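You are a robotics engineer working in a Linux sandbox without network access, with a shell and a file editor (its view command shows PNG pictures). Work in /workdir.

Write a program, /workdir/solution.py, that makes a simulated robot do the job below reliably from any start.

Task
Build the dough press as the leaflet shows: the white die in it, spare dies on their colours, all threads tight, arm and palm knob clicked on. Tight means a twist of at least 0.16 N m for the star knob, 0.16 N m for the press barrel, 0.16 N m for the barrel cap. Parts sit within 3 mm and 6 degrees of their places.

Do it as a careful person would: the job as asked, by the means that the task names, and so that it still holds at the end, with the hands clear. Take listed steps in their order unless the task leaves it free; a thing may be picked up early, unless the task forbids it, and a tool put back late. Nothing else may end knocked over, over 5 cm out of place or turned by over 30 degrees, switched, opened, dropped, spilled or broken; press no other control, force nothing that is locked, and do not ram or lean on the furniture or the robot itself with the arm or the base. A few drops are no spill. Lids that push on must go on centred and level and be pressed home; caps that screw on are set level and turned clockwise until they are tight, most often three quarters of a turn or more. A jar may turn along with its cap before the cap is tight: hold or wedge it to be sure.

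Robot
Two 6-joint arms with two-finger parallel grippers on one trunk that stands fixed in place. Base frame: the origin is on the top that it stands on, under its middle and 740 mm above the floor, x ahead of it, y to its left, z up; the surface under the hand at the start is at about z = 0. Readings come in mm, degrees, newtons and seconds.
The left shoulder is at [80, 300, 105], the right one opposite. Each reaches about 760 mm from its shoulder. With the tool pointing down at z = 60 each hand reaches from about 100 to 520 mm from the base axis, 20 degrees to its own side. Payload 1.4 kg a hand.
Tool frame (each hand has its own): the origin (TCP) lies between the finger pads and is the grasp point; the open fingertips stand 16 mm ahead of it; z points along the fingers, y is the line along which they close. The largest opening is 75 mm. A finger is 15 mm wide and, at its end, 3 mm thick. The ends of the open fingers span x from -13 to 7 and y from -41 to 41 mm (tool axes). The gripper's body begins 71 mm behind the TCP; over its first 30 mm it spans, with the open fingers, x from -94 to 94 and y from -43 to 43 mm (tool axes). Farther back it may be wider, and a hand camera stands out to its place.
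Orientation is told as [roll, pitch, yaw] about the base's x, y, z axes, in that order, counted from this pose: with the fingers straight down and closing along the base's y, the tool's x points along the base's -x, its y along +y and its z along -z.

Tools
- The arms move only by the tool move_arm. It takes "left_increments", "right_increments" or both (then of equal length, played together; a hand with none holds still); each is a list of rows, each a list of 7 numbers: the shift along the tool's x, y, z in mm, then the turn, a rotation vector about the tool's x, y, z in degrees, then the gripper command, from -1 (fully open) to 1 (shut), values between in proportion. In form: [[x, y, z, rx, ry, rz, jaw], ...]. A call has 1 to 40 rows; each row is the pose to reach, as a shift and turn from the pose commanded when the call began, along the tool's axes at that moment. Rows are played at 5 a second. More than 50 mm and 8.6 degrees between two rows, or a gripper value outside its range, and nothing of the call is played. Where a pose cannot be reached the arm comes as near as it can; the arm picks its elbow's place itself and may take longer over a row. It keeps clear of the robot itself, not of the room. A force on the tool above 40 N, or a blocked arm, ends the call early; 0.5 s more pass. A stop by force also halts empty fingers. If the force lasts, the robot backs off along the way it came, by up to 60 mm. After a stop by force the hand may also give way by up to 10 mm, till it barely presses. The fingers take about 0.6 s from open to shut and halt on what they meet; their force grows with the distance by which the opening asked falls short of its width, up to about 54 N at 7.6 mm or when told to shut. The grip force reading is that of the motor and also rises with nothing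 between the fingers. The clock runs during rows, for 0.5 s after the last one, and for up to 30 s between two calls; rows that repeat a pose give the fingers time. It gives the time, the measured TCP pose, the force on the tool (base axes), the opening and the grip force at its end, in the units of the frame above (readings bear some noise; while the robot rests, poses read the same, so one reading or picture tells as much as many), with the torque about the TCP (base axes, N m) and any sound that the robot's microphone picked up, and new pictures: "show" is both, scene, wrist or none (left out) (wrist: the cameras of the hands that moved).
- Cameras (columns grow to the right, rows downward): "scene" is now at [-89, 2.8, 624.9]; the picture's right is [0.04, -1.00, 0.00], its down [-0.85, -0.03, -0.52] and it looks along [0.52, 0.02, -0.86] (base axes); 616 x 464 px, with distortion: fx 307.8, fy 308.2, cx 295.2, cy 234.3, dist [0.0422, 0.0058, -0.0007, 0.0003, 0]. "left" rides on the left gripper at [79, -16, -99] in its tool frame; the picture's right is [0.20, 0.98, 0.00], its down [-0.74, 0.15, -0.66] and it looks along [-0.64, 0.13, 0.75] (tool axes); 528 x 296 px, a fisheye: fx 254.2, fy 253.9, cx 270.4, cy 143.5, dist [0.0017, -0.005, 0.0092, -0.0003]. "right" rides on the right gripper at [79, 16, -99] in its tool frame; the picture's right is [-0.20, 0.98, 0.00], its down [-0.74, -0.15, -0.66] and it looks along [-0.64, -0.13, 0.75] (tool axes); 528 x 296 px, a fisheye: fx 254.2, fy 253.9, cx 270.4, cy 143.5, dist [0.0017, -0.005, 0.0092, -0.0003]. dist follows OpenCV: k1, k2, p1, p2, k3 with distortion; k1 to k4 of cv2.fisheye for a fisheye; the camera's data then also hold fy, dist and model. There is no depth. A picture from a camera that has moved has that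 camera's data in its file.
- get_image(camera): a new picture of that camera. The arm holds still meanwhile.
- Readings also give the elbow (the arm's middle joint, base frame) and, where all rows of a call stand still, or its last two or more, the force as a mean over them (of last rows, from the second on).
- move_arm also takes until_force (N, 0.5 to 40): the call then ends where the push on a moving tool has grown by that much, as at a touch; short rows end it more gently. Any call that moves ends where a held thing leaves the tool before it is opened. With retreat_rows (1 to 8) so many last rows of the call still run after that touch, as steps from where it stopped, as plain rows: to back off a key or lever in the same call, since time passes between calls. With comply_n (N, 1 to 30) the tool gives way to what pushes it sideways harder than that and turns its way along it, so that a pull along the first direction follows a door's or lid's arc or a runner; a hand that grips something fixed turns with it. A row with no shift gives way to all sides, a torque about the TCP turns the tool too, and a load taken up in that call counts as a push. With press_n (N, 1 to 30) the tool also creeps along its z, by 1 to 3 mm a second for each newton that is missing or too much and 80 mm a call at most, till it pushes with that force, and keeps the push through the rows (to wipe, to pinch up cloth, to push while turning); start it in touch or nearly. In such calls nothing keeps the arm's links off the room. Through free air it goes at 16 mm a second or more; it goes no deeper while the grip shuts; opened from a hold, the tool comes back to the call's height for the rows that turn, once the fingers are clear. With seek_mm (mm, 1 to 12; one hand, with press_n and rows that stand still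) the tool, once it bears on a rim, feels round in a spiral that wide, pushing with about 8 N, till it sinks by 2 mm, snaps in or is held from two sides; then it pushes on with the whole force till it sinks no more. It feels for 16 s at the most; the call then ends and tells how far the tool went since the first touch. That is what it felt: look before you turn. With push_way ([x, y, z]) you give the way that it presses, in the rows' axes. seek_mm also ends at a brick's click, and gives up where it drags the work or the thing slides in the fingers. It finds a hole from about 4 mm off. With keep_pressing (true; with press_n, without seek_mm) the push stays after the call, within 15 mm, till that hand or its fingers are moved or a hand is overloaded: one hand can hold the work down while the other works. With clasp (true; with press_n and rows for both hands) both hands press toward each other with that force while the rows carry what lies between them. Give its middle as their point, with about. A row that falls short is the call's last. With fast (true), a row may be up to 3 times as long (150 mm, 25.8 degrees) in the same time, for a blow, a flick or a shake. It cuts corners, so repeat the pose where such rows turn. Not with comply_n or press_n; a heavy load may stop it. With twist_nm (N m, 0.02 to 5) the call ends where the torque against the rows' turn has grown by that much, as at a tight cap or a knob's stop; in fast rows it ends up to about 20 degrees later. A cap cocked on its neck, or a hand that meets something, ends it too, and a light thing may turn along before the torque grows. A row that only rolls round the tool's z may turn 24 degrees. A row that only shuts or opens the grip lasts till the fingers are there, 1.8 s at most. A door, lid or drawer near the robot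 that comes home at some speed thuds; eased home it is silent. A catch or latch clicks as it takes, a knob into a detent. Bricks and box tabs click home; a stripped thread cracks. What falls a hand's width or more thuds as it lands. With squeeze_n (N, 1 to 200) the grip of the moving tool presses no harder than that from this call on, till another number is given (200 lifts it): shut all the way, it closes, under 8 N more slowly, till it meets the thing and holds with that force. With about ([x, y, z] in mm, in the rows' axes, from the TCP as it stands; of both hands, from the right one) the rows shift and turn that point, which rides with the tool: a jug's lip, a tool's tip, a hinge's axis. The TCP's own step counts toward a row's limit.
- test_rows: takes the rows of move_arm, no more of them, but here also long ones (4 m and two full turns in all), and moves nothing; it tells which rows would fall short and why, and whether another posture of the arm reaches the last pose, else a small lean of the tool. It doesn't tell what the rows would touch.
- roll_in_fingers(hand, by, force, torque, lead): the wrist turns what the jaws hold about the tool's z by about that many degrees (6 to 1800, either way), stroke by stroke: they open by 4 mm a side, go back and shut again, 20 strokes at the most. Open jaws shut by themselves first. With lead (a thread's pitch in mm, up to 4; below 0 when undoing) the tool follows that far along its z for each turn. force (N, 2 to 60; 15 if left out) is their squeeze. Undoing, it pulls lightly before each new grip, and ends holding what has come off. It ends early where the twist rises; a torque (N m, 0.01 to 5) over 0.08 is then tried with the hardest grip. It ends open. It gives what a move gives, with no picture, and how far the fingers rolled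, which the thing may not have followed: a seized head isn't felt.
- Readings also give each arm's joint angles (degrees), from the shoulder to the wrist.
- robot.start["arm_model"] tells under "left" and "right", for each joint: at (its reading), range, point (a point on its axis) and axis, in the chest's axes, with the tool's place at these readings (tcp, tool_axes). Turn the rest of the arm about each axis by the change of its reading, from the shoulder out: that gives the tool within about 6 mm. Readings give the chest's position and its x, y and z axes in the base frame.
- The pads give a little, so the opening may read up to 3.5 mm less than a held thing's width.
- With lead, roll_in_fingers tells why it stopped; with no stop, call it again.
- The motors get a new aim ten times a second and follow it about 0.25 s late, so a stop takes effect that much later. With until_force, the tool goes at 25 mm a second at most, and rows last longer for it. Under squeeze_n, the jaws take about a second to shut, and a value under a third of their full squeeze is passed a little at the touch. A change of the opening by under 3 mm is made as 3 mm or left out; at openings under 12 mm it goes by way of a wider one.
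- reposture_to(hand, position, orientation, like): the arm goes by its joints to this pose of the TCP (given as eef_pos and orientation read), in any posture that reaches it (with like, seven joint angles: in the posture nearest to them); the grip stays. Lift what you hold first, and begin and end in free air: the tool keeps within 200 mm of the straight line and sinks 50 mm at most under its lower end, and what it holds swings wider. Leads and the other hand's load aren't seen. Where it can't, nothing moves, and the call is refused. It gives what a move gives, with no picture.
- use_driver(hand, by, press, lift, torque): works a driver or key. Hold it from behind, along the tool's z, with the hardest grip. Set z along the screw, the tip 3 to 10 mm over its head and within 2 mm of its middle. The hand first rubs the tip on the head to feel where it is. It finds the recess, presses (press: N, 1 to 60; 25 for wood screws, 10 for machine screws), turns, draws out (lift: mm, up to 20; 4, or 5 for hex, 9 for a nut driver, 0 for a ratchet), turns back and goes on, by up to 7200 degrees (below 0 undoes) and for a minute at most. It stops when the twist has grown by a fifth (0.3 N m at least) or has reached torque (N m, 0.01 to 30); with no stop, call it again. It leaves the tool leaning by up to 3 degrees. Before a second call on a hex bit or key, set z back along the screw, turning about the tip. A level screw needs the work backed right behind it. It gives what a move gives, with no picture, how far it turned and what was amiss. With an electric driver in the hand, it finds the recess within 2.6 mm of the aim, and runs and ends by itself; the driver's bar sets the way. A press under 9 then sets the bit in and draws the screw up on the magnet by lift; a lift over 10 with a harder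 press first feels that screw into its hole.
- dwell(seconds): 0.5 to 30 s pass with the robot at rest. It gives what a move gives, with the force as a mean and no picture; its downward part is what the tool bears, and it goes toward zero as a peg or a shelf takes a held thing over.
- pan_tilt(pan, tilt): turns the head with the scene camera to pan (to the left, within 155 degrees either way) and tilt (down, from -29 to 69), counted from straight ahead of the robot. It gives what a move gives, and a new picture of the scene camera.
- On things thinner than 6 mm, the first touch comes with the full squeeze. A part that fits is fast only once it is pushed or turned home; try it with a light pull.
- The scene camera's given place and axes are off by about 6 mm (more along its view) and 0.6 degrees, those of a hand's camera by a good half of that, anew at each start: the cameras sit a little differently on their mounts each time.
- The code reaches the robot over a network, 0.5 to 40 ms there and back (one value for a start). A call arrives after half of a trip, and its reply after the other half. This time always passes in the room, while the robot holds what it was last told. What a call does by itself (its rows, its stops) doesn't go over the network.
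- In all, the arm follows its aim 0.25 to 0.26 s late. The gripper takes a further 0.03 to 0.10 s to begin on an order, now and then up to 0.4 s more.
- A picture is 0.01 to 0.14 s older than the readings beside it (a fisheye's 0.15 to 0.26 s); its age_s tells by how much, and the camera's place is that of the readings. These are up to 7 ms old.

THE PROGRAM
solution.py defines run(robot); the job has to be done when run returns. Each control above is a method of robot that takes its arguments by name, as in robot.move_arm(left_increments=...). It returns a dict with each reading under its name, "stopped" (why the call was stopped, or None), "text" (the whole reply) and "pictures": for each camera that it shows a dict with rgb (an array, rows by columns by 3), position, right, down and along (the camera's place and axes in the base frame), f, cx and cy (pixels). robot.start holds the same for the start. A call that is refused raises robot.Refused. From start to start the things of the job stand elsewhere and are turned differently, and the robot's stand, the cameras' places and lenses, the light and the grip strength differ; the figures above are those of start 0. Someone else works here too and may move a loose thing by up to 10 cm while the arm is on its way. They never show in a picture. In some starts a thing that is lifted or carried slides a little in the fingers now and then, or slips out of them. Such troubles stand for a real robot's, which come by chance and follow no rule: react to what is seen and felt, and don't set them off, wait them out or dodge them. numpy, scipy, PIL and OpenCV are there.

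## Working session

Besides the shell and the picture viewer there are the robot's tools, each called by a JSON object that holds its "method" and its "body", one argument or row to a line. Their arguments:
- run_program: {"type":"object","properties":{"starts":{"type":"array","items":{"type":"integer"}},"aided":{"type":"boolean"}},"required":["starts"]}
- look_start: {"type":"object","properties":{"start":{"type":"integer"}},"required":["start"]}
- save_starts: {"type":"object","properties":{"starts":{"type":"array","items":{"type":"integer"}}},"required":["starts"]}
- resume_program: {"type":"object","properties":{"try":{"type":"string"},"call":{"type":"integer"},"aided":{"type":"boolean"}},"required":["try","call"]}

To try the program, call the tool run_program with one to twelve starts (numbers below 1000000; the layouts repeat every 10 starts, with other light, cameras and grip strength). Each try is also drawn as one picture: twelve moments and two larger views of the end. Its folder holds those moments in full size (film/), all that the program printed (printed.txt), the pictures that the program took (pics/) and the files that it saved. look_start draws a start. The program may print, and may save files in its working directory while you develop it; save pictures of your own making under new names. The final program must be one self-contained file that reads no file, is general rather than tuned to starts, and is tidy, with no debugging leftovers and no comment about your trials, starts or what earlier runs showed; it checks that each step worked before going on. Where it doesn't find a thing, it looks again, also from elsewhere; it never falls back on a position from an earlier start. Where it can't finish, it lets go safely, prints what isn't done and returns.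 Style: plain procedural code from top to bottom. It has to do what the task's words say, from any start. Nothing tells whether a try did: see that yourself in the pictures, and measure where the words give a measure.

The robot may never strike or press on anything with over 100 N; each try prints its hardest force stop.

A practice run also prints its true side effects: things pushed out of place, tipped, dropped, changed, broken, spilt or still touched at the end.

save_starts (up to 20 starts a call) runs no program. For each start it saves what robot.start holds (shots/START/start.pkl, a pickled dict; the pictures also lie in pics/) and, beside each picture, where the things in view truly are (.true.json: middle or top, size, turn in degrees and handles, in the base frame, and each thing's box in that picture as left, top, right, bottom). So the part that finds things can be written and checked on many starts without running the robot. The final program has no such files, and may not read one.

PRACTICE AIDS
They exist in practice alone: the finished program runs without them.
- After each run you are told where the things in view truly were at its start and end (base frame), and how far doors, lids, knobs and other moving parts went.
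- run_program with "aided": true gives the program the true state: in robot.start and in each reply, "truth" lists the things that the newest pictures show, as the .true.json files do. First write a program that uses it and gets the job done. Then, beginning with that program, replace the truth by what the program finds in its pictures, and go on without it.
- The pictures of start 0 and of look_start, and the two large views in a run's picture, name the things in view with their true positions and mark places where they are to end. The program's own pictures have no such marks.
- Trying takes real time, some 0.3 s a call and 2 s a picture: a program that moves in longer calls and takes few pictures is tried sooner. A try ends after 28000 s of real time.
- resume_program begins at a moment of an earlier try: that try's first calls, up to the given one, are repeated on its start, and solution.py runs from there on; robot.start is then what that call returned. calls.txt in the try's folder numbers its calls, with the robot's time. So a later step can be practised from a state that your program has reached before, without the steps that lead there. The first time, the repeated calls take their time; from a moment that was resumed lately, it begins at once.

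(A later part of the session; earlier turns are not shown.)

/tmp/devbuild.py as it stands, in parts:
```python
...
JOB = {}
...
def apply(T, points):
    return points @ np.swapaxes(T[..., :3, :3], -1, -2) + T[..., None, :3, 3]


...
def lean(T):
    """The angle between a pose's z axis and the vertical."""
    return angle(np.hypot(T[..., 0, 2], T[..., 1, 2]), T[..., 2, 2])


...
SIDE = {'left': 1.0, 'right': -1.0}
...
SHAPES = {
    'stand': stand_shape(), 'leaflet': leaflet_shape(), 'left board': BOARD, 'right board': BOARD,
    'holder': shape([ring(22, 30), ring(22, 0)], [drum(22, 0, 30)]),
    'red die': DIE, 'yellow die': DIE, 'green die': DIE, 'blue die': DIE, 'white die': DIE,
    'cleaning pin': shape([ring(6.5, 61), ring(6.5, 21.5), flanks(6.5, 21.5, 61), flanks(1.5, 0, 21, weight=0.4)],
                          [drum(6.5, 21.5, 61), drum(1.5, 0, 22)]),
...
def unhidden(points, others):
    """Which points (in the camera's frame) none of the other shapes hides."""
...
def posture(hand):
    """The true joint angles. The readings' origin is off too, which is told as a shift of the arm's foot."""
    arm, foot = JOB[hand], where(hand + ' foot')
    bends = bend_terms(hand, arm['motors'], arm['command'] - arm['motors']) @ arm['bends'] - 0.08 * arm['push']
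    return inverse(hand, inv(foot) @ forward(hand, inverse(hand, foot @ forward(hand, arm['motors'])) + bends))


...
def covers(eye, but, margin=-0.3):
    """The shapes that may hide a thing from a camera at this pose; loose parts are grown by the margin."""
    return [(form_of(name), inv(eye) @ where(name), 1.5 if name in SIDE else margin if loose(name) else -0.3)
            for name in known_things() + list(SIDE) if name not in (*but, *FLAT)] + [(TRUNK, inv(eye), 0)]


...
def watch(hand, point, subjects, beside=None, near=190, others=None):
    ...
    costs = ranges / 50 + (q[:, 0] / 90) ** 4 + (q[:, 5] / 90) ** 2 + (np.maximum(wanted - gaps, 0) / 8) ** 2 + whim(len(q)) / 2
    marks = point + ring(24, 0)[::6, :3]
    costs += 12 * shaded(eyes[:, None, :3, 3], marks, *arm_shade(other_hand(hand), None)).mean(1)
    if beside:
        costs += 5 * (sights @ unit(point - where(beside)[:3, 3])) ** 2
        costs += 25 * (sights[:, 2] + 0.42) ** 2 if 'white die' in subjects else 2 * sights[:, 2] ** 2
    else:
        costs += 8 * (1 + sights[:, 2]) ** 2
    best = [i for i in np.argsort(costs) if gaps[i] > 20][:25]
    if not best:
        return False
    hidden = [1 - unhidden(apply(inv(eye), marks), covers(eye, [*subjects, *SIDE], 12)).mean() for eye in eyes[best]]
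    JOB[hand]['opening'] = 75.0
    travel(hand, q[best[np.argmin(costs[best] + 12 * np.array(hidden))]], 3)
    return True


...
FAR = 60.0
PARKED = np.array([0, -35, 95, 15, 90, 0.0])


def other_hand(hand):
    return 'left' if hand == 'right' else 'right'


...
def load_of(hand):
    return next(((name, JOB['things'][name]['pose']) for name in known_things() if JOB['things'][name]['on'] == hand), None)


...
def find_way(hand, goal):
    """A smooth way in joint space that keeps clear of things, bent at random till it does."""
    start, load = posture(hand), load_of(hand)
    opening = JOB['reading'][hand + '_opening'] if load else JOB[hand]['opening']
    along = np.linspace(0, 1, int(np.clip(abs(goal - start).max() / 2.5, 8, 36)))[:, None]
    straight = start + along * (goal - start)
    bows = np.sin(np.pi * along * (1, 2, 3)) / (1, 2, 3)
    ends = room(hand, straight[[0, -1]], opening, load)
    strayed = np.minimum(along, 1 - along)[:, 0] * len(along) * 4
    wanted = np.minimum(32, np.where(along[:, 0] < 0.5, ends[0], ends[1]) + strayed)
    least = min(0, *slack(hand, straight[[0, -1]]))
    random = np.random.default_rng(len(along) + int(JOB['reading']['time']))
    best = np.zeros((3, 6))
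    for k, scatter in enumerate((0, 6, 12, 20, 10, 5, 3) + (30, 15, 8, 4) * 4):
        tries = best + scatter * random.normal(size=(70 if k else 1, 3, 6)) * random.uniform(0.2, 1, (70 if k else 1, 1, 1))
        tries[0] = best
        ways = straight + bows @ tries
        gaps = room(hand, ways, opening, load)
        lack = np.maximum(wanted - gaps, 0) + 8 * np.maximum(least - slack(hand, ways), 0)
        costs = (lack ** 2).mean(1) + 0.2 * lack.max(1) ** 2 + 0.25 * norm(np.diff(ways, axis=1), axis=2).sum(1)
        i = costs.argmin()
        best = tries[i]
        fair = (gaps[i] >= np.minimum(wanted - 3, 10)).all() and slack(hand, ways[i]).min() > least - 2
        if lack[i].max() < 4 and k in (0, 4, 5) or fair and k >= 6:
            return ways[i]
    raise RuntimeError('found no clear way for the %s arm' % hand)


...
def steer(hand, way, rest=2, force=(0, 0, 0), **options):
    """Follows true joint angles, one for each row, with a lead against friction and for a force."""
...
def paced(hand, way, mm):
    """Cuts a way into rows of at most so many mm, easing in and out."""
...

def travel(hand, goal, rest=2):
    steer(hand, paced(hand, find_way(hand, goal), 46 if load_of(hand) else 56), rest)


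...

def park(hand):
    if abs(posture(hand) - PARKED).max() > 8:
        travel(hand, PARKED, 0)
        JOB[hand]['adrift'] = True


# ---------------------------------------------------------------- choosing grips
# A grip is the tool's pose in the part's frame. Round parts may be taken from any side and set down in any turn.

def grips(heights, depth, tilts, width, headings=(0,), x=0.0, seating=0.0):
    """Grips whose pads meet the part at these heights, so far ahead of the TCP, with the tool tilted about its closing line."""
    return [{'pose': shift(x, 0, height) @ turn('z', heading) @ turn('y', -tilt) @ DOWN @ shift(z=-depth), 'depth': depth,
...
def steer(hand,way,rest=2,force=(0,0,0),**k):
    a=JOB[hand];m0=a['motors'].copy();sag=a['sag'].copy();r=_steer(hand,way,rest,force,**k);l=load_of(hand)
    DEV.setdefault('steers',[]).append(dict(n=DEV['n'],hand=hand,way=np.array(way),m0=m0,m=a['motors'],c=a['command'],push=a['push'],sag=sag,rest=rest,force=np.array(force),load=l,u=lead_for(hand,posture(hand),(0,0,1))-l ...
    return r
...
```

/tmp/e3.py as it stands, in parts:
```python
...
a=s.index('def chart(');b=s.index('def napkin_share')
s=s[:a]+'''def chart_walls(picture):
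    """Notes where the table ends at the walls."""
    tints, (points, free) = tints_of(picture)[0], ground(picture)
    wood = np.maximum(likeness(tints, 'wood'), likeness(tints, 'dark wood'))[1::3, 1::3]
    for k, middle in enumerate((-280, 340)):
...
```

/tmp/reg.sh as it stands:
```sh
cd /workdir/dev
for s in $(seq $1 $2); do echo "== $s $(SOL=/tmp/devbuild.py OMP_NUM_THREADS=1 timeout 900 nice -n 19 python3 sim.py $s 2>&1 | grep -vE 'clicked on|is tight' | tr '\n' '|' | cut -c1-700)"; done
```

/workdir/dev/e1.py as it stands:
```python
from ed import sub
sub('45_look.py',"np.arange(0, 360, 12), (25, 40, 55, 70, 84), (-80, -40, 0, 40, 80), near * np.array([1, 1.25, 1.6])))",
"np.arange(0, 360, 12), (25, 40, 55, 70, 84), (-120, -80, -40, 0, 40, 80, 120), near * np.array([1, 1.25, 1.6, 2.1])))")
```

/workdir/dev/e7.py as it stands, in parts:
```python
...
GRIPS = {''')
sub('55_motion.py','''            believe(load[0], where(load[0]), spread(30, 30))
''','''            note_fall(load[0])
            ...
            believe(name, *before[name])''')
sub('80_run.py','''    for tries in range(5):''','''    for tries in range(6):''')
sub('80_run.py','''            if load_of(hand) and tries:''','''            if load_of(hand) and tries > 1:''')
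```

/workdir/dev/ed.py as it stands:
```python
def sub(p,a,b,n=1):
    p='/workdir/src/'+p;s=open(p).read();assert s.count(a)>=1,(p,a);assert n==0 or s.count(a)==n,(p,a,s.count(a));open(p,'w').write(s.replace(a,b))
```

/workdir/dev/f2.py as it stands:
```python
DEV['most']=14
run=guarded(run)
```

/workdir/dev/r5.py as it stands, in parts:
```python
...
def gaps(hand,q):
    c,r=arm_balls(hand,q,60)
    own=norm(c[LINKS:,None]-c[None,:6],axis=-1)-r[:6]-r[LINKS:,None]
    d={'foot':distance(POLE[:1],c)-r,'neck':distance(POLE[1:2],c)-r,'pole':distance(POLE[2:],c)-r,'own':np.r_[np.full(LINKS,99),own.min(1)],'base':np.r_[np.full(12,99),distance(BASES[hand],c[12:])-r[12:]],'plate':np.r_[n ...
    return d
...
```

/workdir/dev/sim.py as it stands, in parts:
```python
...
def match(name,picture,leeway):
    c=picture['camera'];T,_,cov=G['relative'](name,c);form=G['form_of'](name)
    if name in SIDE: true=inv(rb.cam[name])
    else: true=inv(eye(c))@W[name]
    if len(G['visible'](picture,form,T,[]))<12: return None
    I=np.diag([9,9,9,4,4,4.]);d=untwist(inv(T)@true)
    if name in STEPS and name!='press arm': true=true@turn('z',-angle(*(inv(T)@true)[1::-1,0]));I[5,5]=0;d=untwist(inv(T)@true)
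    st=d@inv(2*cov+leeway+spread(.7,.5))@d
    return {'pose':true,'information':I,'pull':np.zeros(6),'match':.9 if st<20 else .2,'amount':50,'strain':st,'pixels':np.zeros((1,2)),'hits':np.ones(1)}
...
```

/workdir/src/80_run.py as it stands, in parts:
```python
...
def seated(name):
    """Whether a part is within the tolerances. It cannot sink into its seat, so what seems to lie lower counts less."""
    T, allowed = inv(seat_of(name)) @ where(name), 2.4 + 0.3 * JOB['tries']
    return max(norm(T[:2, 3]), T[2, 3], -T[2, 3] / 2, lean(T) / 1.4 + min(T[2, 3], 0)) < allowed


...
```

```bash
cd /workdir/dev; pkill -f reg.sh; pkill -f sim.py; cp -r ../src src_036; cat > /tmp/e.py <<'EOF'
from ed import sub
sub('50_room.py', '''"""A smooth way in joint space that keeps clear of things, bent at random till it does."""''',
    '''"""A smooth way in joint space that keeps clear of things, bent at random till it does; None if none is found."""''')
sub('50_room.py', '''    raise RuntimeError('found no clear way for the %s arm' % hand)
''', '''    return None
''')
sub('55_motion.py', '''def travel(hand, goal, rest=2):
    steer(hand, paced(hand, find_way(hand, goal), 46 if load_of(hand) else 56), rest)
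''', '''def go_if_clear(hand, goal, rest):
    """Goes to these joint angles if there is a clear way; tells whether there is."""
    way = find_way(hand, goal)
    if way is not None:
        steer(hand, paced(hand, way, 46 if load_of(hand) else 56), rest)
    return way is not None


def travel(hand, goal, rest=2):
    if not go_if_clear(hand, goal, rest):
        raise RuntimeError('found no clear way for the %s arm' % hand)
''')
sub('55_motion.py', '''def park(hand):
    if abs(posture(hand) - PARKED).max() > 8:
        travel(hand, PARKED, 0)
        JOB[hand]['adrift'] = True
''', '''def park(hand):
    """Brings an arm to its rest. If the other one is in the way and holds nothing, that one goes first."""
    other = other_hand(hand)
    if abs(posture(hand) - PARKED).max() > 8:
        if not go_if_clear(hand, PARKED, 0):
            if not load_of(other):
                travel(other, PARKED, 0)
                JOB[other]['adrift'] = True
            travel(hand, PARKED, 0)
        JOB[hand]['adrift'] = True
''')
sub('45_look.py', '''    best = [i for i in np.argsort(costs) if gaps[i] > 20][:25]
    if not best:
        return False
    hidden = [1 - unhidden(apply(inv(eye), marks), covers(eye, [*subjects, *SIDE], 12)).mean() for eye in eyes[best]]
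    JOB[hand]['opening'] = 75.0
    travel(hand, q[best[np.argmin(costs[best] + 12 * np.array(hidden))]], 3)
    return True
''', '''    for _ in range(4):
        best = [i for i in np.argsort(costs) if gaps[i] > 20][:25]
        if not best:
            break
        hidden = [1 - unhidden(apply(inv(eye), marks), covers(eye, [*subjects, *SIDE], 12)).mean() for eye in eyes[best]]
        goal = q[best[np.argmin(costs[best] + 12 * np.array(hidden))]]
        JOB[hand]['opening'] = 75.0
        if go_if_clear(hand, goal, 3):
            return True
        gaps[abs(q - goal)[:, :3].max(1) < 25] = 0
    return False
''')
sub('80_run.py', '''    return max(norm(T[:2, 3]), T[2, 3], -T[2, 3] / 2, lean(T) / 1.4 + min(T[2, 3], 0)) < allowed
''', '''    aside = norm(apply(T, np.outer((0, SHAPES[name]['middle'][2]), (0, 0, 1)))[:, :2], axis=1).min()
    return max(aside, T[2, 3], -T[2, 3] / 2, lean(T) / 1.4 + min(T[2, 3], 0)) < allowed
''')
EOF
PYTHONPATH=. python3 /tmp/e.py && python3 build.py f2.py && cp ../solution.py /tmp/devbuild.py && python3 build.py final; (bash /tmp/reg.sh 421 421; bash /tmp/reg.sh 400 400) > /tmp/r1.txt & (bash /tmp/reg.sh 427 427; bash /tmp/reg.sh 407 407) > /tmp/r2.txt; wait; cat /tmp/r1.txt /tmp/r2.txt
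```

```text
2215 lines
2102 lines
== 421 [492] TROUBLE ('barrel cap',) missed the barrel cap|the dough press is built|[593] real 97 s, sim 763 s, cpu 94 s|{}|
== 400 the dough press is built|[626] real 92 s, sim 852 s, cpu 90 s|{}|
== 427 the dough press is built|[608] real 109 s, sim 806 s, cpu 108 s|{}|
== 407 [561] TROUBLE ('barrel cap',) found no clear way for the left arm|[599] TROUBLE ('barrel cap',) missed the barrel cap|the dough press is built|[700] real 121 s, sim 875 s, cpu 120 s|{}|
```

```bash
cd /workdir; awk -F'[][ ]' '$2>=527 && $2<=566' /tmp/dry407/log.txt | grep -v "spot\|agree" | cut -c1-200 | head -120
```

```text
[527 653s]   == STUDY plunger [-0.  0.  0.] tilt [ 0. -0.] sd [0.44, 0.4, 0.36] plunger c=None yaw None tilt None (call None)
[527 653s] << check_seat plunger right 
[527 653s] << fit_part plunger 
[528 653s] >> fit_part barrel cap
[528 653s] SNAP barrel cap
[528 653s] >> plan barrel cap
[528 653s] >> body_cost right barrel cap .
[529 655s]    move r 11 {'fast': True} [ 351.4 -302.4  516. ] e [ -0. -35.  95.  15.  90.  -0.] F [-1.0, -0.5, 0.7] [0, 0, 0.05] op 66.0 
[530 658s]    move l 11 {'fast': True} [354.2 300.3 513.6] e [  0. -35.  95.  15.  90.  -0.] F [0.6, -0.6, -0.4] [0, 0, 0.05] op 75.0 
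[531 658s]   test ok
[531 658s] << body_cost right barrel cap . 0
[531 658s] << plan barrel cap ('right', 40, 60, None)
[531 658s] >> grasp barrel cap right .
[532 659s]    repo r 0  [ 351.7 -300.9  515.7] e [ -0. -35.  95.  15.  90.  -0.] F [-1.0, -0.5, 0.7] [0, 0, 0.05] op 66.0 
[533 662s]    move r 14 {'fast': True} [ 446.5 -431.5   54.5] e [-22.   9. 117.  15.  76. -17.] F [-1.0, -0.5, 0.7] [0, 0, 0.05] op 75.0 
[535 663s]    move r 3 {'fast': False} [ 452.6 -429.7   44.2] e [-22.  11. 117.  14.  76. -17.] F [-1.0, -0.5, 0.7] [0, 0, 0.05] op 75.0 
[536 665s]    move r 7 {'fast': False} [ 472.9 -426.8   23.1] e [-21.  16. 116.   9.  77. -16.] F [-1.0, -0.5, 0.7] [0, 0, 0.05] op 75.0 
[537 666s]    move r 3 {'fast': False} [ 474.7 -429.6   19.7] e [-21.  17. 115.   9.  77. -16.] F [-1.0, -0.5, 0.7] [0, 0, 0.05] op 75.0 
[538 667s]    move r 1 {'fast': False, 'squeeze_n': 200} [ 474.5 -429.8   20. ] e [-21.  17. 115.   9.  77. -16.] F [-1.0, -0.5, 0.7] [0, 0, 0.05] op 59 
[538 667s] << grasp barrel cap right . True
[539 669s]    move r 5 {'fast': False} [ 474.3 -430.2   49. ] e [-21.  14. 111.  15.  77. -16.] F [-1.0, -0.5, 0.7] [0, 0, 0.05] op 59 
[539 669s] >> line_up barrel cap right
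[540 673s]    move r 21 {'fast': True} [218.5  46.1 272.9] e [ 60.   6.  68.  68.  72. -23.] F [-1.0, -0.5, 0.7] [0, 0, 0.05] op 59 
[540 673s] >> watch left . . right camera
[541 674s]    repo l 0  [354.7 299.4 513. ] e [  0. -35.  95.  15.  90.  -0.] F [0.6, -0.6, -0.4] [0, 0, 0.05] op 75.0 
[542 678s]    move l 17 {'fast': True} [121.3  96.7 243.2] e [103. -30. 109.  76. 142.  60.] F [0.6, -0.6, -0.4] [0, 0, 0.05] op 75.0 
[542 678s] << watch left . . right camera True
[544 678s]   == STUDY barrel cap [ 0.7  0.5 73.3] tilt [ 0.2 -0.3] sd [0.59, 0.55, 0.36] barrel cap c=None yaw None tilt None (call None)
[544 678s] << line_up barrel cap right 230.0
[544 678s] >> feel_in barrel cap right 230.0 45 2.5
[545 681s]    move r 9 {'fast': False} [221.4  45.8 247.1] e [ 60.   4.  77.  62.  71. -24.] F [-1.0, -0.5, 0.7] [0, 0, 0.05] op 59 
[545 681s]       want [-0. -0. 48.] got [ 0.   0.3 46.7] tilt [-0.2  0.1] f 0 lead [ 0.4 -1.1  0.6 -1.6 -1.  -0.6]
[547 681s]   == STUDY barrel cap [ 0.   0.3 46.8] tilt [-0.2  0.1] sd [0.48, 0.44, 0.31] barrel cap c=None yaw None tilt None (call None)
[548 683s]    move r 10 {'fast': False} [221.   45.1 239. ] e [ 60.   3.  80.  60.  71. -24.] F [-1.0, -0.5, 0.7] [0, 0, 0.05] op 59 
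[548 683s]       want [ 0.   0.  40.5] got [ 0.7 -0.3 39.3] tilt [-0.3  0.2] f [ 0.   0.  -0.3] lead [ 0.4 -1.1  0.6 -1.6 -0.9 -0.6]
[550 683s]   == STUDY barrel cap [ 0.8 -0.3 39.2] tilt [-0.3  0.2] sd [0.44, 0.4, 0.29] barrel cap c=None yaw None tilt None (call None)
[550 683s] << feel_in barrel cap right 230.0 45 2.5 
[550 683s] >> feel_in barrel cap right 230.0 12 2
[551 685s]    move r 9 {'fast': False} [221.7  46.1 216.3] e [ 60.   1.  87.  54.  71. -24.] F [-1.0, -0.5, 0.7] [0, 0, 0.05] op 59 
[551 685s]       want [-0. -0. 15.] got [-0.4  0.7 16.1] tilt [ 0.2 -0.2] f 0 lead [ 0.4 -1.1  0.6 -1.6 -1.  -0.6]
[553 685s]   == STUDY barrel cap [-0.5  0.7 16.2] tilt [ 0.2 -0.2] sd [0.4, 0.37, 0.29] barrel cap c=None yaw None tilt None (call None)
[554 686s]    move r 2 {'fast': False} [221.3  45.5 213.9] e [ 60.   1.  88.  54.  71. -24.] F [-1.0, -0.5, 0.7] [0, 0, 0.05] op 59 
[554 686s]       want [ 0.  0. 14.] got [ 0.1  0.2 14.1] tilt [-0. -0.] f 0 lead [ 0.4 -1.1  0.6 -1.6 -1.  -0.6]
[555 689s]    move r 9 {'fast': False} [221.   44.9 205.8] e [ 60.   1.  90.  52.  71. -24.] F [-1.0, -0.5, 0.7] [0, 0, 0.05] op 59 
[555 689s]       want [0.  0.  7.5] got [ 0.7 -0.3  6.2] tilt [-0.3  0.2] f [ 0.   0.  -0.3] lead [ 0.4 -1.1  0.6 -1.6 -0.9 -0.6]
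[557 689s]   == STUDY barrel cap [ 0.8 -0.3  6.1] tilt [-0.3  0.2] sd [0.37, 0.35, 0.28] barrel cap c=None yaw None tilt None (call None)
[557 689s] << feel_in barrel cap right 230.0 12 2 
[558 690s]    move r 3 {'fast': False} [221.6  46.7 206.6] e [ 60.   3.  87.  55.  71. -24.] F [-1.0, -0.5, 0.7] [0, 0, 0.05] op 59 
[558 690s]       want [ 0.8 -0.3  5.6] got [-0.4  0.2  6.5] tilt [-1.6  1.3] f [ 0  0 -2] lead [ 0.4 -2.8  4.2 -3.4 -0.6 -0.6]
[559 691s]    move r 4 {'fast': False} [222.6  48.1 201.5] e [ 60.   7.  83.  59.  71. -24.] F [-1.0, -0.5, 0.7] [0, 0, 0.05] op 59 
[559 691s]       want [-0.4  0.2  6. ] got [-0.8  0.4  1.2] tilt [-4.3  3.6] f [ 0  0 -4] lead [ 0.4 -4.4  6.6 -4.1 -0.2 -0.6]
[561 691s]   == STUDY barrel cap [-0.1  0.   0.1] tilt [-4.6  3.7] sd [0.37, 0.35, 0.29] barrel cap c=None yaw None tilt None (call None)
[561 691s] TROUBLE ('barrel cap',) found no clear way for the left arm
[561 691s] >> withdraw left
[562 692s]    move l 1 {'fast': False} [122.2  97.4 243. ] e [103. -30. 109.  76. 142.  60.] F [0.6, -0.6, -0.4] [0, 0, 0.05] op 75.0 
[563 692s]    move l 1 {'fast': False, 'squeeze_n': 200} [121.8  97.  243.3] e [103. -30. 109.  76. 142.  60.] F [0.6, -0.6, -0.4] [0, 0, 0.05] op 75.0 
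[564 696s]    move l 14 {'fast': True} [353.9 301.6 514.3] e [  0. -35.  95.  15.  90.   0.] F [0.6, -0.6, -0.4] [0, 0, 0.05] op 75.0 
[564 696s] << withdraw left 
[564 696s] >> withdraw right
[565 696s]    move r 1 {'fast': False} [223.1  46.5 205.4] e [ 60.   7.  81.  61.  71. -24.] F [-1.0, -0.5, 0.7] [0, 0, 0.05] op 59 
[566 699s]    move r 13 {'fast': False} [222.4  46.8 271.7] e [ 60.  14.  56.  79.  71. -24.] F [-1.0, -0.5, 0.7] [0, 0, 0.05] op 59 
```

```bash
cd /workdir/dev; cat > /tmp/e.py <<'EOF'
from ed import sub
sub('50_room.py', '''    random = np.random.default_rng(len(along) + int(JOB['reading']['time']))
''', '')
sub('50_room.py', '''scatter * random.normal(size=(70 if k else 1, 3, 6)) * random.uniform(''', '''scatter * CHANCE.normal(size=(70 if k else 1, 3, 6)) * CHANCE.uniform(''')
sub('50_room.py', '''PARKED = np.array([0, -35, 95, 15, 90, 0.0])
''', '''PARKED = np.array([0, -35, 95, 15, 90, 0.0])
CHANCE = np.random.default_rng(0)
''')
EOF
PYTHONPATH=. python3 /tmp/e.py && python3 build.py f2.py && cp ../solution.py /tmp/devbuild.py && python3 build.py final; (bash /tmp/reg.sh 430 431) > /tmp/r1.txt & (bash /tmp/reg.sh 407 407; bash /tmp/reg.sh 421 421) > /tmp/r2.txt; wait; cat /tmp/r1.txt /tmp/r2.txt; python3 -m pyflakes ../solution.py 2>&1 | head; grep -n "random" ../solution.py
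```

```text
2215 lines
2102 lines
== 430 the dough press is built|[606] real 73 s, sim 833 s, cpu 73 s|{}|
== 431 the dough press is built|[603] real 72 s, sim 790 s, cpu 71 s|{}|
== 407 [568] TROUBLE ('barrel cap',) missed the barrel cap|the dough press is built|[669] real 100 s, sim 843 s, cpu 98 s|{}|
== 421 [495] TROUBLE ('barrel cap',) missed the barrel cap|the dough press is built|[596] real 90 s, sim 775 s, cpu 89 s|{}|
python3.13: No module named pyflakes
382:    """The poses around T whose edges fall best on the picture's, by random search from coarse to fine."""
391:    random = np.random.default_rng(0)
400:    draws = random.normal(size=(count, 6))
406:            steps = random.normal(size=(len(draws), 20, 6)) * random.uniform(0.3, 1.3, (len(draws), 20, 1))
1077:CHANCE = np.random.default_rng(0)
1144:    """A smooth way in joint space that keeps clear of things, bent at random till it does; None if none is found."""
1402:    return np.random.default_rng(failures).uniform(0, 3 * failures, shape)
```

```bash
cd /workdir; cp -r src dev/src_037; cp solution.py dev/final_037.py; head -40 solution.py; grep -n "DEV\|pickle\|open(\|import " solution.py
```

```text
"""Builds the dough press part by part, as its leaflet shows: one hand fits a part while the other watches.

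Lengths are in mm, angles in degrees, poses are 4 x 4 matrices in the base frame.
"""
import copy
import itertools
import re

import cv2
import numpy as np
from numpy.linalg import inv, norm
from scipy.spatial import ConvexHull, cKDTree
from scipy.spatial.transform import Rotation

JOB = {}


# ---------------------------------------------------------------- poses

def shift(x=0.0, y=0.0, z=0.0):
    x, y, z = np.broadcast_arrays(x, y, z)
    T = np.tile(np.eye(4), x.shape + (1, 1))
    T[..., 0, 3], T[..., 1, 3], T[..., 2, 3] = x, y, z
    return T


def turn(axis, degrees):
    i = ('xyz'.index(axis) + 1) % 3
    j = (i + 1) % 3
    a = np.radians(degrees)
    T = np.tile(np.eye(4), np.shape(a) + (1, 1))
    T[..., i, i] = T[..., j, j] = np.cos(a)
    T[..., j, i], T[..., i, j] = np.sin(a), -np.sin(a)
    return T


def apply(T, points):
    return points @ np.swapaxes(T[..., :3, :3], -1, -2) + T[..., None, :3, 3]


5:import copy
6:import itertools
7:import re
9:import cv2
10:import numpy as np
11:from numpy.linalg import inv, norm
12:from scipy.spatial import ConvexHull, cKDTree
13:from scipy.spatial.transform import Rotation
```

{"method": "run_program", "body": {
  "starts": [341,343,346,348]
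}}

```text
start 341: the program ran to its end; ended at 1254 s after 715 calls; force stops 0; side effects: none; picture: runs/037_start341/film.png
truly, at the start (base frame, mm): dough press stand middle [233.0, 76.0, 60.0], turned -90.0 degrees; green press die middle [274.0, 502.0, 14.0], turned 163.0 degrees; white press die middle [361.0, 187.0, 6.0], turned -29.0 degrees; red press die middle [349.0, 378.0, 14.0], turned 107.0 degrees; blue press die middle [508.0, 375.0, 7.0], turned -45.0 degrees; yellow press die middle [260.0, 379.0, 14.0], turned -180.0 degrees; steel drip cup middle [417.0, 588.0, 17.0], turned 47.0 degrees; cleaning pin middle [183.0, 297.0, 39.0], turned -180.0 degrees; press plunger middle [368.0, -33.0, 58.0], turned -30.0 degrees; press arm middle [283.0, -128.0, 18.0], turned -13.0 degrees; star knob middle [1.0, -123.0, 10.0], turned 173.0 degrees; press barrel middle [398.0, -435.0, 29.0], turned -47.0 degrees; barrel cap middle [159.0, -403.0, 8.0], turned -2.0 degrees; palm knob middle [92.0, -57.0, 17.0], turned -101.0 degrees; die board middle [260.0, 379.0, 15.0], turned -90.0 degrees; press parts board middle [260.0, -206.0, 4.0], turned -90.0 degrees
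truly, at the end (base frame, mm): dough press stand middle [233.0, 76.0, 60.0], turned -90.0 degrees; green press die middle [191.0, 44.0, 18.0], turned 72.0 degrees; red press die middle [192.0, 175.0, 18.0], turned -33.0 degrees; blue press die middle [190.0, -22.0, 18.0], turned -155.0 degrees; yellow press die middle [192.0, 109.0, 18.0], turned 60.0 degrees; steel drip cup middle [270.0, 46.0, 29.0], turned -23.0 degrees; cleaning pin middle [277.0, -36.0, 48.0], turned 79.0 degrees; press plunger middle [269.0, 46.0, 180.0], turned -20.0 degrees; press arm middle [270.0, 83.0, 105.0], turned -90.0 degrees; star knob middle [270.0, 136.0, 117.0], turned -40.0 degrees; press barrel middle [269.0, 46.0, 150.0], turned -111.0 degrees; barrel cap middle [269.0, 46.0, 188.0], turned 177.0 degrees; palm knob middle [269.0, 46.0, 240.0], turned -161.0 degrees
the press arm clicked on
the star knob is tight: 0.64 N m at the wrist
the barrel is tight: 0.67 N m at the wrist
the barrel cap is tight: 0.99 N m at the wrist
the palm knob clicked on
the dough press is built

start 343: the program ran to its end; ended at 1404 s after 799 calls; force stops 0; side effects: none; picture: runs/037_start343/film.png
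truly, at the start (base frame, mm): dough press stand middle [283.0, 92.0, 60.0], turned -88.0 degrees; green press die middle [593.0, 360.0, 7.0], turned -98.0 degrees; white press die middle [513.0, 376.0, 6.0], turned -136.0 degrees; red press die middle [412.0, 139.0, 6.0], turned -67.0 degrees; blue press die middle [325.0, 604.0, 6.0], turned 25.0 degrees; yellow press die middle [310.0, 379.0, 14.0], turned -180.0 degrees; steel drip cup middle [309.0, 470.0, 25.0], turned 27.0 degrees; cleaning pin middle [233.0, 297.0, 39.0], turned -180.0 degrees; press plunger middle [222.0, -165.0, 66.0], turned -56.0 degrees; press arm middle [337.0, -149.0, 18.0], turned -67.0 degrees; star knob middle [198.0, -239.0, 18.0], turned -86.0 degrees; press barrel middle [286.0, -414.0, 29.0], turned 22.0 degrees; barrel cap middle [544.0, -305.0, 8.0], turned -142.0 degrees; palm knob middle [497.0, -195.0, 17.0], turned 1.0 degrees; die board middle [310.0, 379.0, 15.0], turned -90.0 degrees; press parts board middle [310.0, -206.0, 4.0], turned -90.0 degrees
truly, at the end (base frame, mm): dough press stand middle [282.0, 93.0, 60.0], turned -89.0 degrees; green press die middle [241.0, 58.0, 18.0], turned -166.0 degrees; red press die middle [237.0, 190.0, 18.0], turned -125.0 degrees; blue press die middle [243.0, -7.0, 18.0], turned -4.0 degrees; yellow press die middle [240.0, 125.0, 18.0], turned 62.0 degrees; steel drip cup middle [319.0, 65.0, 29.0], turned -72.0 degrees; cleaning pin middle [329.0, -18.0, 48.0], turned 103.0 degrees; press plunger middle [319.0, 64.0, 180.0], turned -25.0 degrees; press arm middle [317.0, 101.0, 105.0], turned -89.0 degrees; star knob middle [316.0, 154.0, 117.0], turned 62.0 degrees; press barrel middle [318.0, 64.0, 150.0], turned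 -115.0 degrees; barrel cap middle [318.0, 64.0, 188.0], turned -90.0 degrees; palm knob middle [319.0, 64.0, 240.0], turned 22.0 degrees
the press arm clicked on
the star knob is tight: 0.60 N m at the wrist
the barrel is tight: 0.79 N m at the wrist
trouble: the barrel cap does not go in
the barrel cap is tight: 0.55 N m at the wrist
the palm knob clicked on
the dough press is built

start 346: the program ran to its end; ended at 1341 s after 753 calls; force stops 0; side effects: none; picture: runs/037_start346/film.png
truly, at the start (base frame, mm): dough press stand middle [295.0, 87.0, 60.0], turned -90.0 degrees; green press die middle [500.0, 358.0, 6.0], turned -180.0 degrees; red press die middle [356.0, 276.0, 14.0], turned -72.0 degrees; blue press die middle [458.0, 578.0, 6.0], turned 143.0 degrees; yellow press die middle [310.0, 379.0, 14.0], turned -180.0 degrees; steel drip cup middle [221.0, 596.0, 17.0], turned -82.0 degrees; cleaning pin middle [233.0, 297.0, 39.0], turned -180.0 degrees; press plunger middle [550.0, -234.0, 58.0], turned 79.0 degrees; press arm middle [355.0, -98.0, 18.0], turned -3.0 degrees; star knob middle [424.0, -5.0, 10.0], turned 57.0 degrees; press barrel middle [461.0, -370.0, 29.0], turned 78.0 degrees; barrel cap middle [384.0, -246.0, 16.0], turned -159.0 degrees; palm knob middle [149.0, -313.0, 17.0], turned -112.0 degrees; press parts board middle [310.0, -206.0, 4.0], turned -90.0 degrees; die board middle [310.0, 379.0, 15.0], turned -90.0 degrees; dough press leaflet middle [580.0, 87.0, 133.0], turned -90.0 degrees
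truly, at the end (base frame, mm): dough press stand middle [293.0, 86.0, 60.0], turned -91.0 degrees; green press die middle [250.0, 54.0, 18.0], turned 72.0 degrees; red press die middle [252.0, 186.0, 18.0], turned 167.0 degrees; blue press die middle [249.0, -11.0, 18.0], turned 72.0 degrees; yellow press die middle [252.0, 121.0, 18.0], turned 60.0 degrees; steel drip cup middle [328.0, 55.0, 29.0], turned -173.0 degrees; cleaning pin middle [336.0, -26.0, 48.0], turned 97.0 degrees; press plunger middle [329.0, 56.0, 180.0], turned 118.0 degrees; press arm middle [329.0, 92.0, 105.0], turned -91.0 degrees; star knob middle [330.0, 146.0, 117.0], turned 119.0 degrees; press barrel middle [329.0, 56.0, 150.0], turned -93.0 degrees; barrel cap middle [329.0, 56.0, 188.0], turned -110.0 degrees; palm knob middle [329.0, 56.0, 240.0], turned 28.0 degrees
the press arm clicked on
the star knob is tight: 0.65 N m at the wrist
the barrel is tight: 0.70 N m at the wrist
the barrel cap is tight: 0.97 N m at the wrist
the palm knob clicked on
the dough press is built

start 348: the program ran to its end; ended at 1225 s after 705 calls; force stops 0; side effects: none; picture: runs/037_start348/film.png
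truly, at the start (base frame, mm): dough press stand middle [225.0, 99.0, 60.0], turned -89.0 degrees; green press die middle [536.0, 373.0, 7.0], turned -10.0 degrees; white press die middle [425.0, 395.0, 6.0], turned 105.0 degrees; red press die middle [413.0, 569.0, 6.0], turned -165.0 degrees; blue press die middle [237.0, 564.0, 6.0], turned -79.0 degrees; yellow press die middle [260.0, 379.0, 14.0], turned 180.0 degrees; steel drip cup middle [180.0, 439.0, 25.0], turned 180.0 degrees; cleaning pin middle [183.0, 297.0, 39.0], turned 180.0 degrees; press plunger middle [302.0, -404.0, 58.0], turned -141.0 degrees; press arm middle [427.0, -177.0, 16.0], turned 3.0 degrees; star knob middle [420.0, -269.0, 13.0], turned 124.0 degrees; press barrel middle [298.0, -143.0, 37.0], turned -65.0 degrees; barrel cap middle [131.0, -150.0, 13.0], turned -69.0 degrees; palm knob middle [372.0, -18.0, 17.0], turned 97.0 degrees; press parts board middle [281.0, -206.0, 4.0], turned -88.0 degrees; die board middle [260.0, 379.0, 15.0], turned -90.0 degrees
truly, at the end (base frame, mm): dough press stand middle [225.0, 99.0, 60.0], turned -89.0 degrees; green press die middle [184.0, 65.0, 18.0], turned 176.0 degrees; red press die middle [182.0, 197.0, 18.0], turned 116.0 degrees; blue press die middle [185.0, 0.0, 18.0], turned -159.0 degrees; yellow press die middle [182.0, 131.0, 18.0], turned 61.0 degrees; steel drip cup middle [262.0, 70.0, 29.0], turned 41.0 degrees; cleaning pin middle [272.0, -12.0, 48.0], turned 80.0 degrees; press plunger middle [262.0, 70.0, 180.0], turned -50.0 degrees; press arm middle [261.0, 106.0, 105.0], turned -90.0 degrees; star knob middle [261.0, 159.0, 117.0], turned -128.0 degrees; press barrel middle [261.0, 69.0, 150.0], turned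 -93.0 degrees; barrel cap middle [261.0, 69.0, 188.0], turned 71.0 degrees; palm knob middle [262.0, 70.0, 240.0], turned 98.0 degrees
the press arm clicked on
the star knob is tight: 0.57 N m at the wrist
the barrel is tight: 0.51 N m at the wrist
the barrel cap is tight: 0.80 N m at the wrist
the palm knob clicked on
the dough press is built
```

```bash
cd /workdir; ls runs/037_start343; cat runs/037_start343/printed.txt; ls runs/037_start343/pics | wc -l
```

```text
calls.txt
film
film.png
pics
printed.txt
solution.py
the press arm clicked on
the star knob is tight: 0.60 N m at the wrist
the barrel is tight: 0.79 N m at the wrist
trouble: the barrel cap does not go in
the barrel cap is tight: 0.55 N m at the wrist
the palm knob clicked on
the dough press is built
410
```

View /workdir/runs/037_start343/film.png

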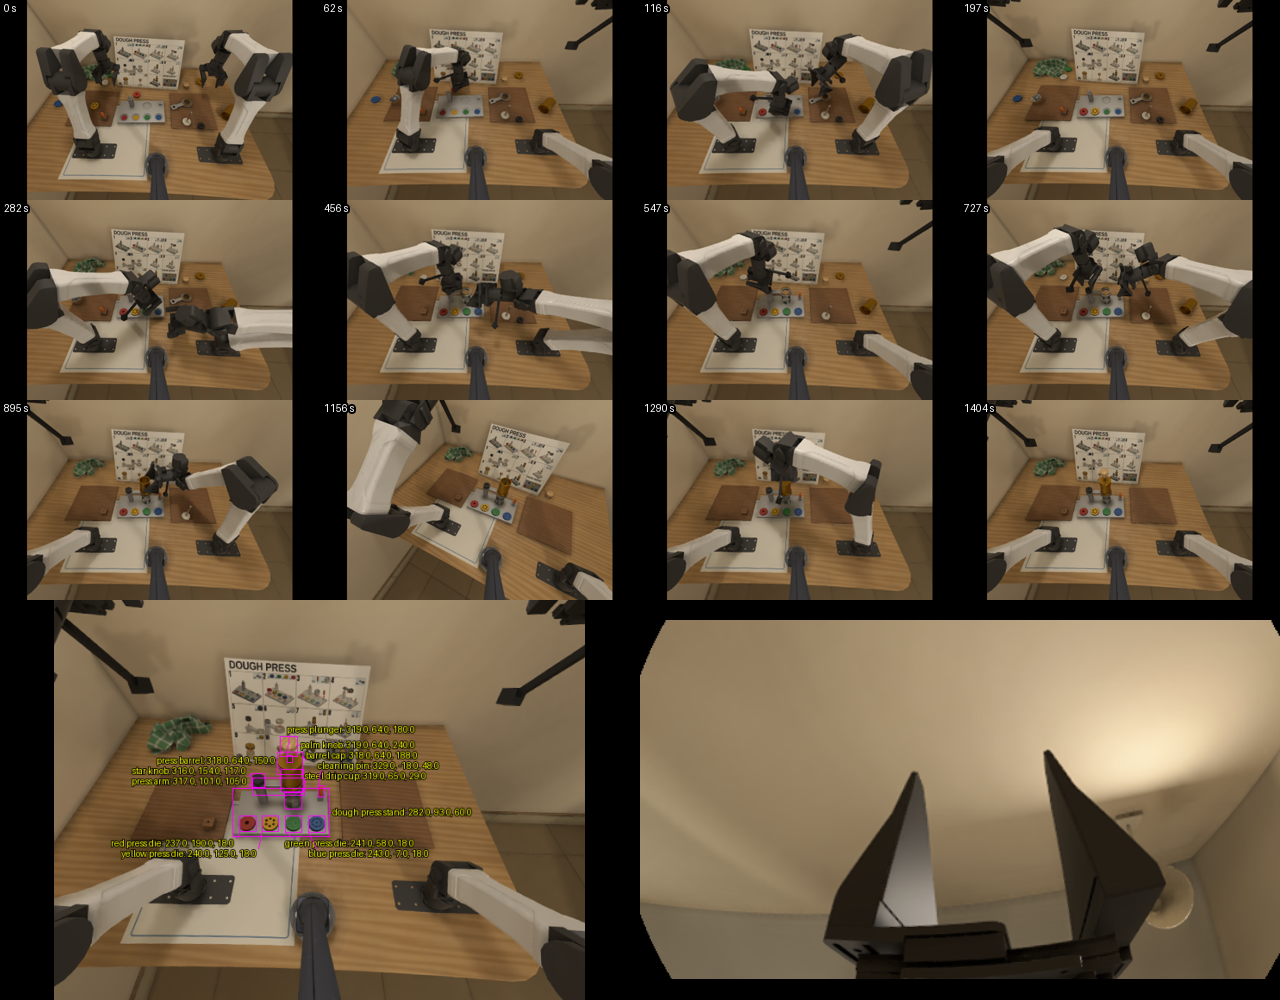

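```bash
cd /workdir/runs/037_start343; head -3 calls.txt | cut -c1-300; awk '{print}' calls.txt | sed -n '590,720p' | cut -c1-150; ls pics | tail -130 | grep png | tr '\n' ' '
```

```text
1 3.0 s reposture_to
2 5.5 s move_arm
3 6.2 s reposture_to
590 1068.4 s move_arm
591 1070.2 s move_arm
592 1071.3 s move_arm
593 1072.5 s move_arm
594 1074.0 s move_arm
595 1078.4 s move_arm
596 1079.3 s reposture_to
597 1082.4 s move_arm
598 1082.4 s get_image
599 1082.5 s get_image
600 1085.7 s move_arm
601 1085.7 s get_image
602 1085.7 s get_image
603 1087.5 s move_arm
604 1090.2 s move_arm
605 1090.2 s get_image
606 1090.3 s get_image
607 1094.5 s move_arm
608 1095.6 s move_arm
609 1098.0 s move_arm
610 1098.0 s get_image
611 1098.0 s get_image
612 1098.9 s get_image
613 1105.5 s move_arm
614 1105.5 s test_rows
615 1108.9 s move_arm
616 1108.9 s get_image
617 1110.6 s move_arm
618 1112.5 s move_arm
619 1113.9 s move_arm
620 1115.3 s move_arm
621 1116.8 s move_arm
622 1122.6 s move_arm
623 1124.0 s reposture_to
624 1126.7 s move_arm
625 1126.7 s get_image
626 1126.7 s get_image
627 1130.2 s move_arm
628 1130.2 s get_image
629 1130.3 s get_image
630 1131.8 s move_arm
631 1132.9 s move_arm
632 1135.4 s move_arm
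633 1135.4 s get_image
634 1135.5 s get_image
635 1138.6 s move_arm
636 1138.7 s get_image
637 1138.7 s get_image
638 1140.3 s move_arm
639 1142.7 s move_arm
640 1142.7 s get_image
641 1142.7 s get_image
642 1144.5 s move_arm
643 1145.2 s move_arm
644 1148.3 s move_arm
645 1149.0 s move_arm
646 1152.2 s move_arm
647 1155.1 s move_arm
648 1156.4 s pan_tilt
649 1159.7 s pan_tilt
650 1161.2 s reposture_to
651 1164.9 s move_arm
652 1166.2 s reposture_to
653 1169.0 s move_arm
654 1169.0 s get_image
655 1169.0 s get_image
656 1172.4 s move_arm
657 1172.4 s get_image
658 1172.4 s get_image
659 1174.0 s move_arm
660 1174.9 s move_arm
661 1177.7 s move_arm
662 1177.7 s get_image
663 1177.7 s get_image
664 1180.7 s move_arm
665 1180.7 s get_image
666 1180.7 s get_image
667 1182.5 s move_arm
668 1183.4 s move_arm
669 1185.8 s move_arm
670 1185.8 s get_image
671 1185.8 s get_image
672 1187.8 s move_arm
673 1189.1 s move_arm
674 1189.2 s get_image
675 1189.2 s get_image
676 1192.9 s move_arm
677 1194.2 s move_arm
678 1197.3 s move_arm
679 1199.1 s move_arm
680 1202.0 s move_arm
681 1202.9 s move_arm
682 1203.7 s move_arm
683 1205.4 s move_arm
684 1210.3 s move_arm
685 1211.7 s move_arm
686 1214.4 s move_arm
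687 1215.2 s move_arm
688 1216.9 s move_arm
689 1221.4 s move_arm
690 1222.8 s move_arm
691 1225.4 s move_arm
692 1226.1 s move_arm
693 1228.1 s move_arm
694 1232.6 s move_arm
695 1234.0 s move_arm
696 1236.5 s move_arm
697 1237.2 s move_arm
698 1239.2 s move_arm
699 1243.7 s move_arm
700 1245.0 s move_arm
701 1247.6 s move_arm
702 1248.3 s move_arm
703 1250.2 s move_arm
704 1254.8 s move_arm
705 1256.1 s move_arm
706 1258.8 s move_arm
707 1259.8 s move_arm
708 1260.5 s move_arm
709 1262.6 s move_arm
710 1267.4 s move_arm
711 1269.2 s move_arm
712 1271.7 s move_arm
713 1272.4 s move_arm
714 1274.2 s move_arm
715 1278.5 s move_arm
716 1280.3 s move_arm
717 1282.8 s move_arm
718 1283.5 s move_arm
719 1285.5 s move_arm
720 1290.0 s move_arm
517_left.png 519_right.png 520_left.png 522_right.png 523_left.png 525_right.png 526_left.png 529_right.png 530_left.png 626_right.png 627_left.png 628_right.png 629_left.png 630_scene.png 634_left.png 643_left.png 644_right.png 646_left.png 647_right.png 650_left.png 651_right.png 655_left.png 656_right.png 657_scene.png 661_right.png 670_right.png 671_left.png 673_right.png 674_left.png 678_right.png 679_left.png 681_right.png 682_left.png 685_right.png 686_left.png 693_scene.png 694_scene.png 699_right.png 700_left.png 702_right.png 703_left.png 707_right.png 708_left.png 710_right.png 711_left.png 715_right.png 716_left.png 719_right.png 720_left.png 805_right.png 806_left.png 807_right.png 808_left.png 809_scene.png 813_right.png 815_right.png 824_right.png 825_left.png 827_right.png 828_left.png 832_right.png 833_left.png 842_right.png 843_left.png 844_scene.png 
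```

```bash
cd /workdir/runs/037_start343/pics; python3 -c "
from PIL import Image, ImageDraw
names=['670_right','671_left','678_right','679_left','681_right','682_left','685_right','686_left','715_right','716_left']
W=Image.new('RGB',(528*2,296*5))
for k,n in enumerate(names):
    im=Image.open(n+'.png').convert('RGB');ImageDraw.Draw(im).text((3,3),n,fill='yellow');W.paste(im,(528*(k%2),296*(k//2)))
W.save('/tmp/a.png')
"; cat 685_right.json
```

```text
{"position": [271.6, -58.9, 232.2], "right": [-0.9126, 0.3841, 0.14], "down": [0.1961, 0.1106, 0.9744], "along": [0.3588, 0.9166, -0.1763], "f": 254.2, "cx": 270.4, "cy": 143.5, "fy": 253.9, "dist": [0.0017, -0.005, 0.0092, -0.0003], "model": "fisheye", "age_s": 0.229}
```

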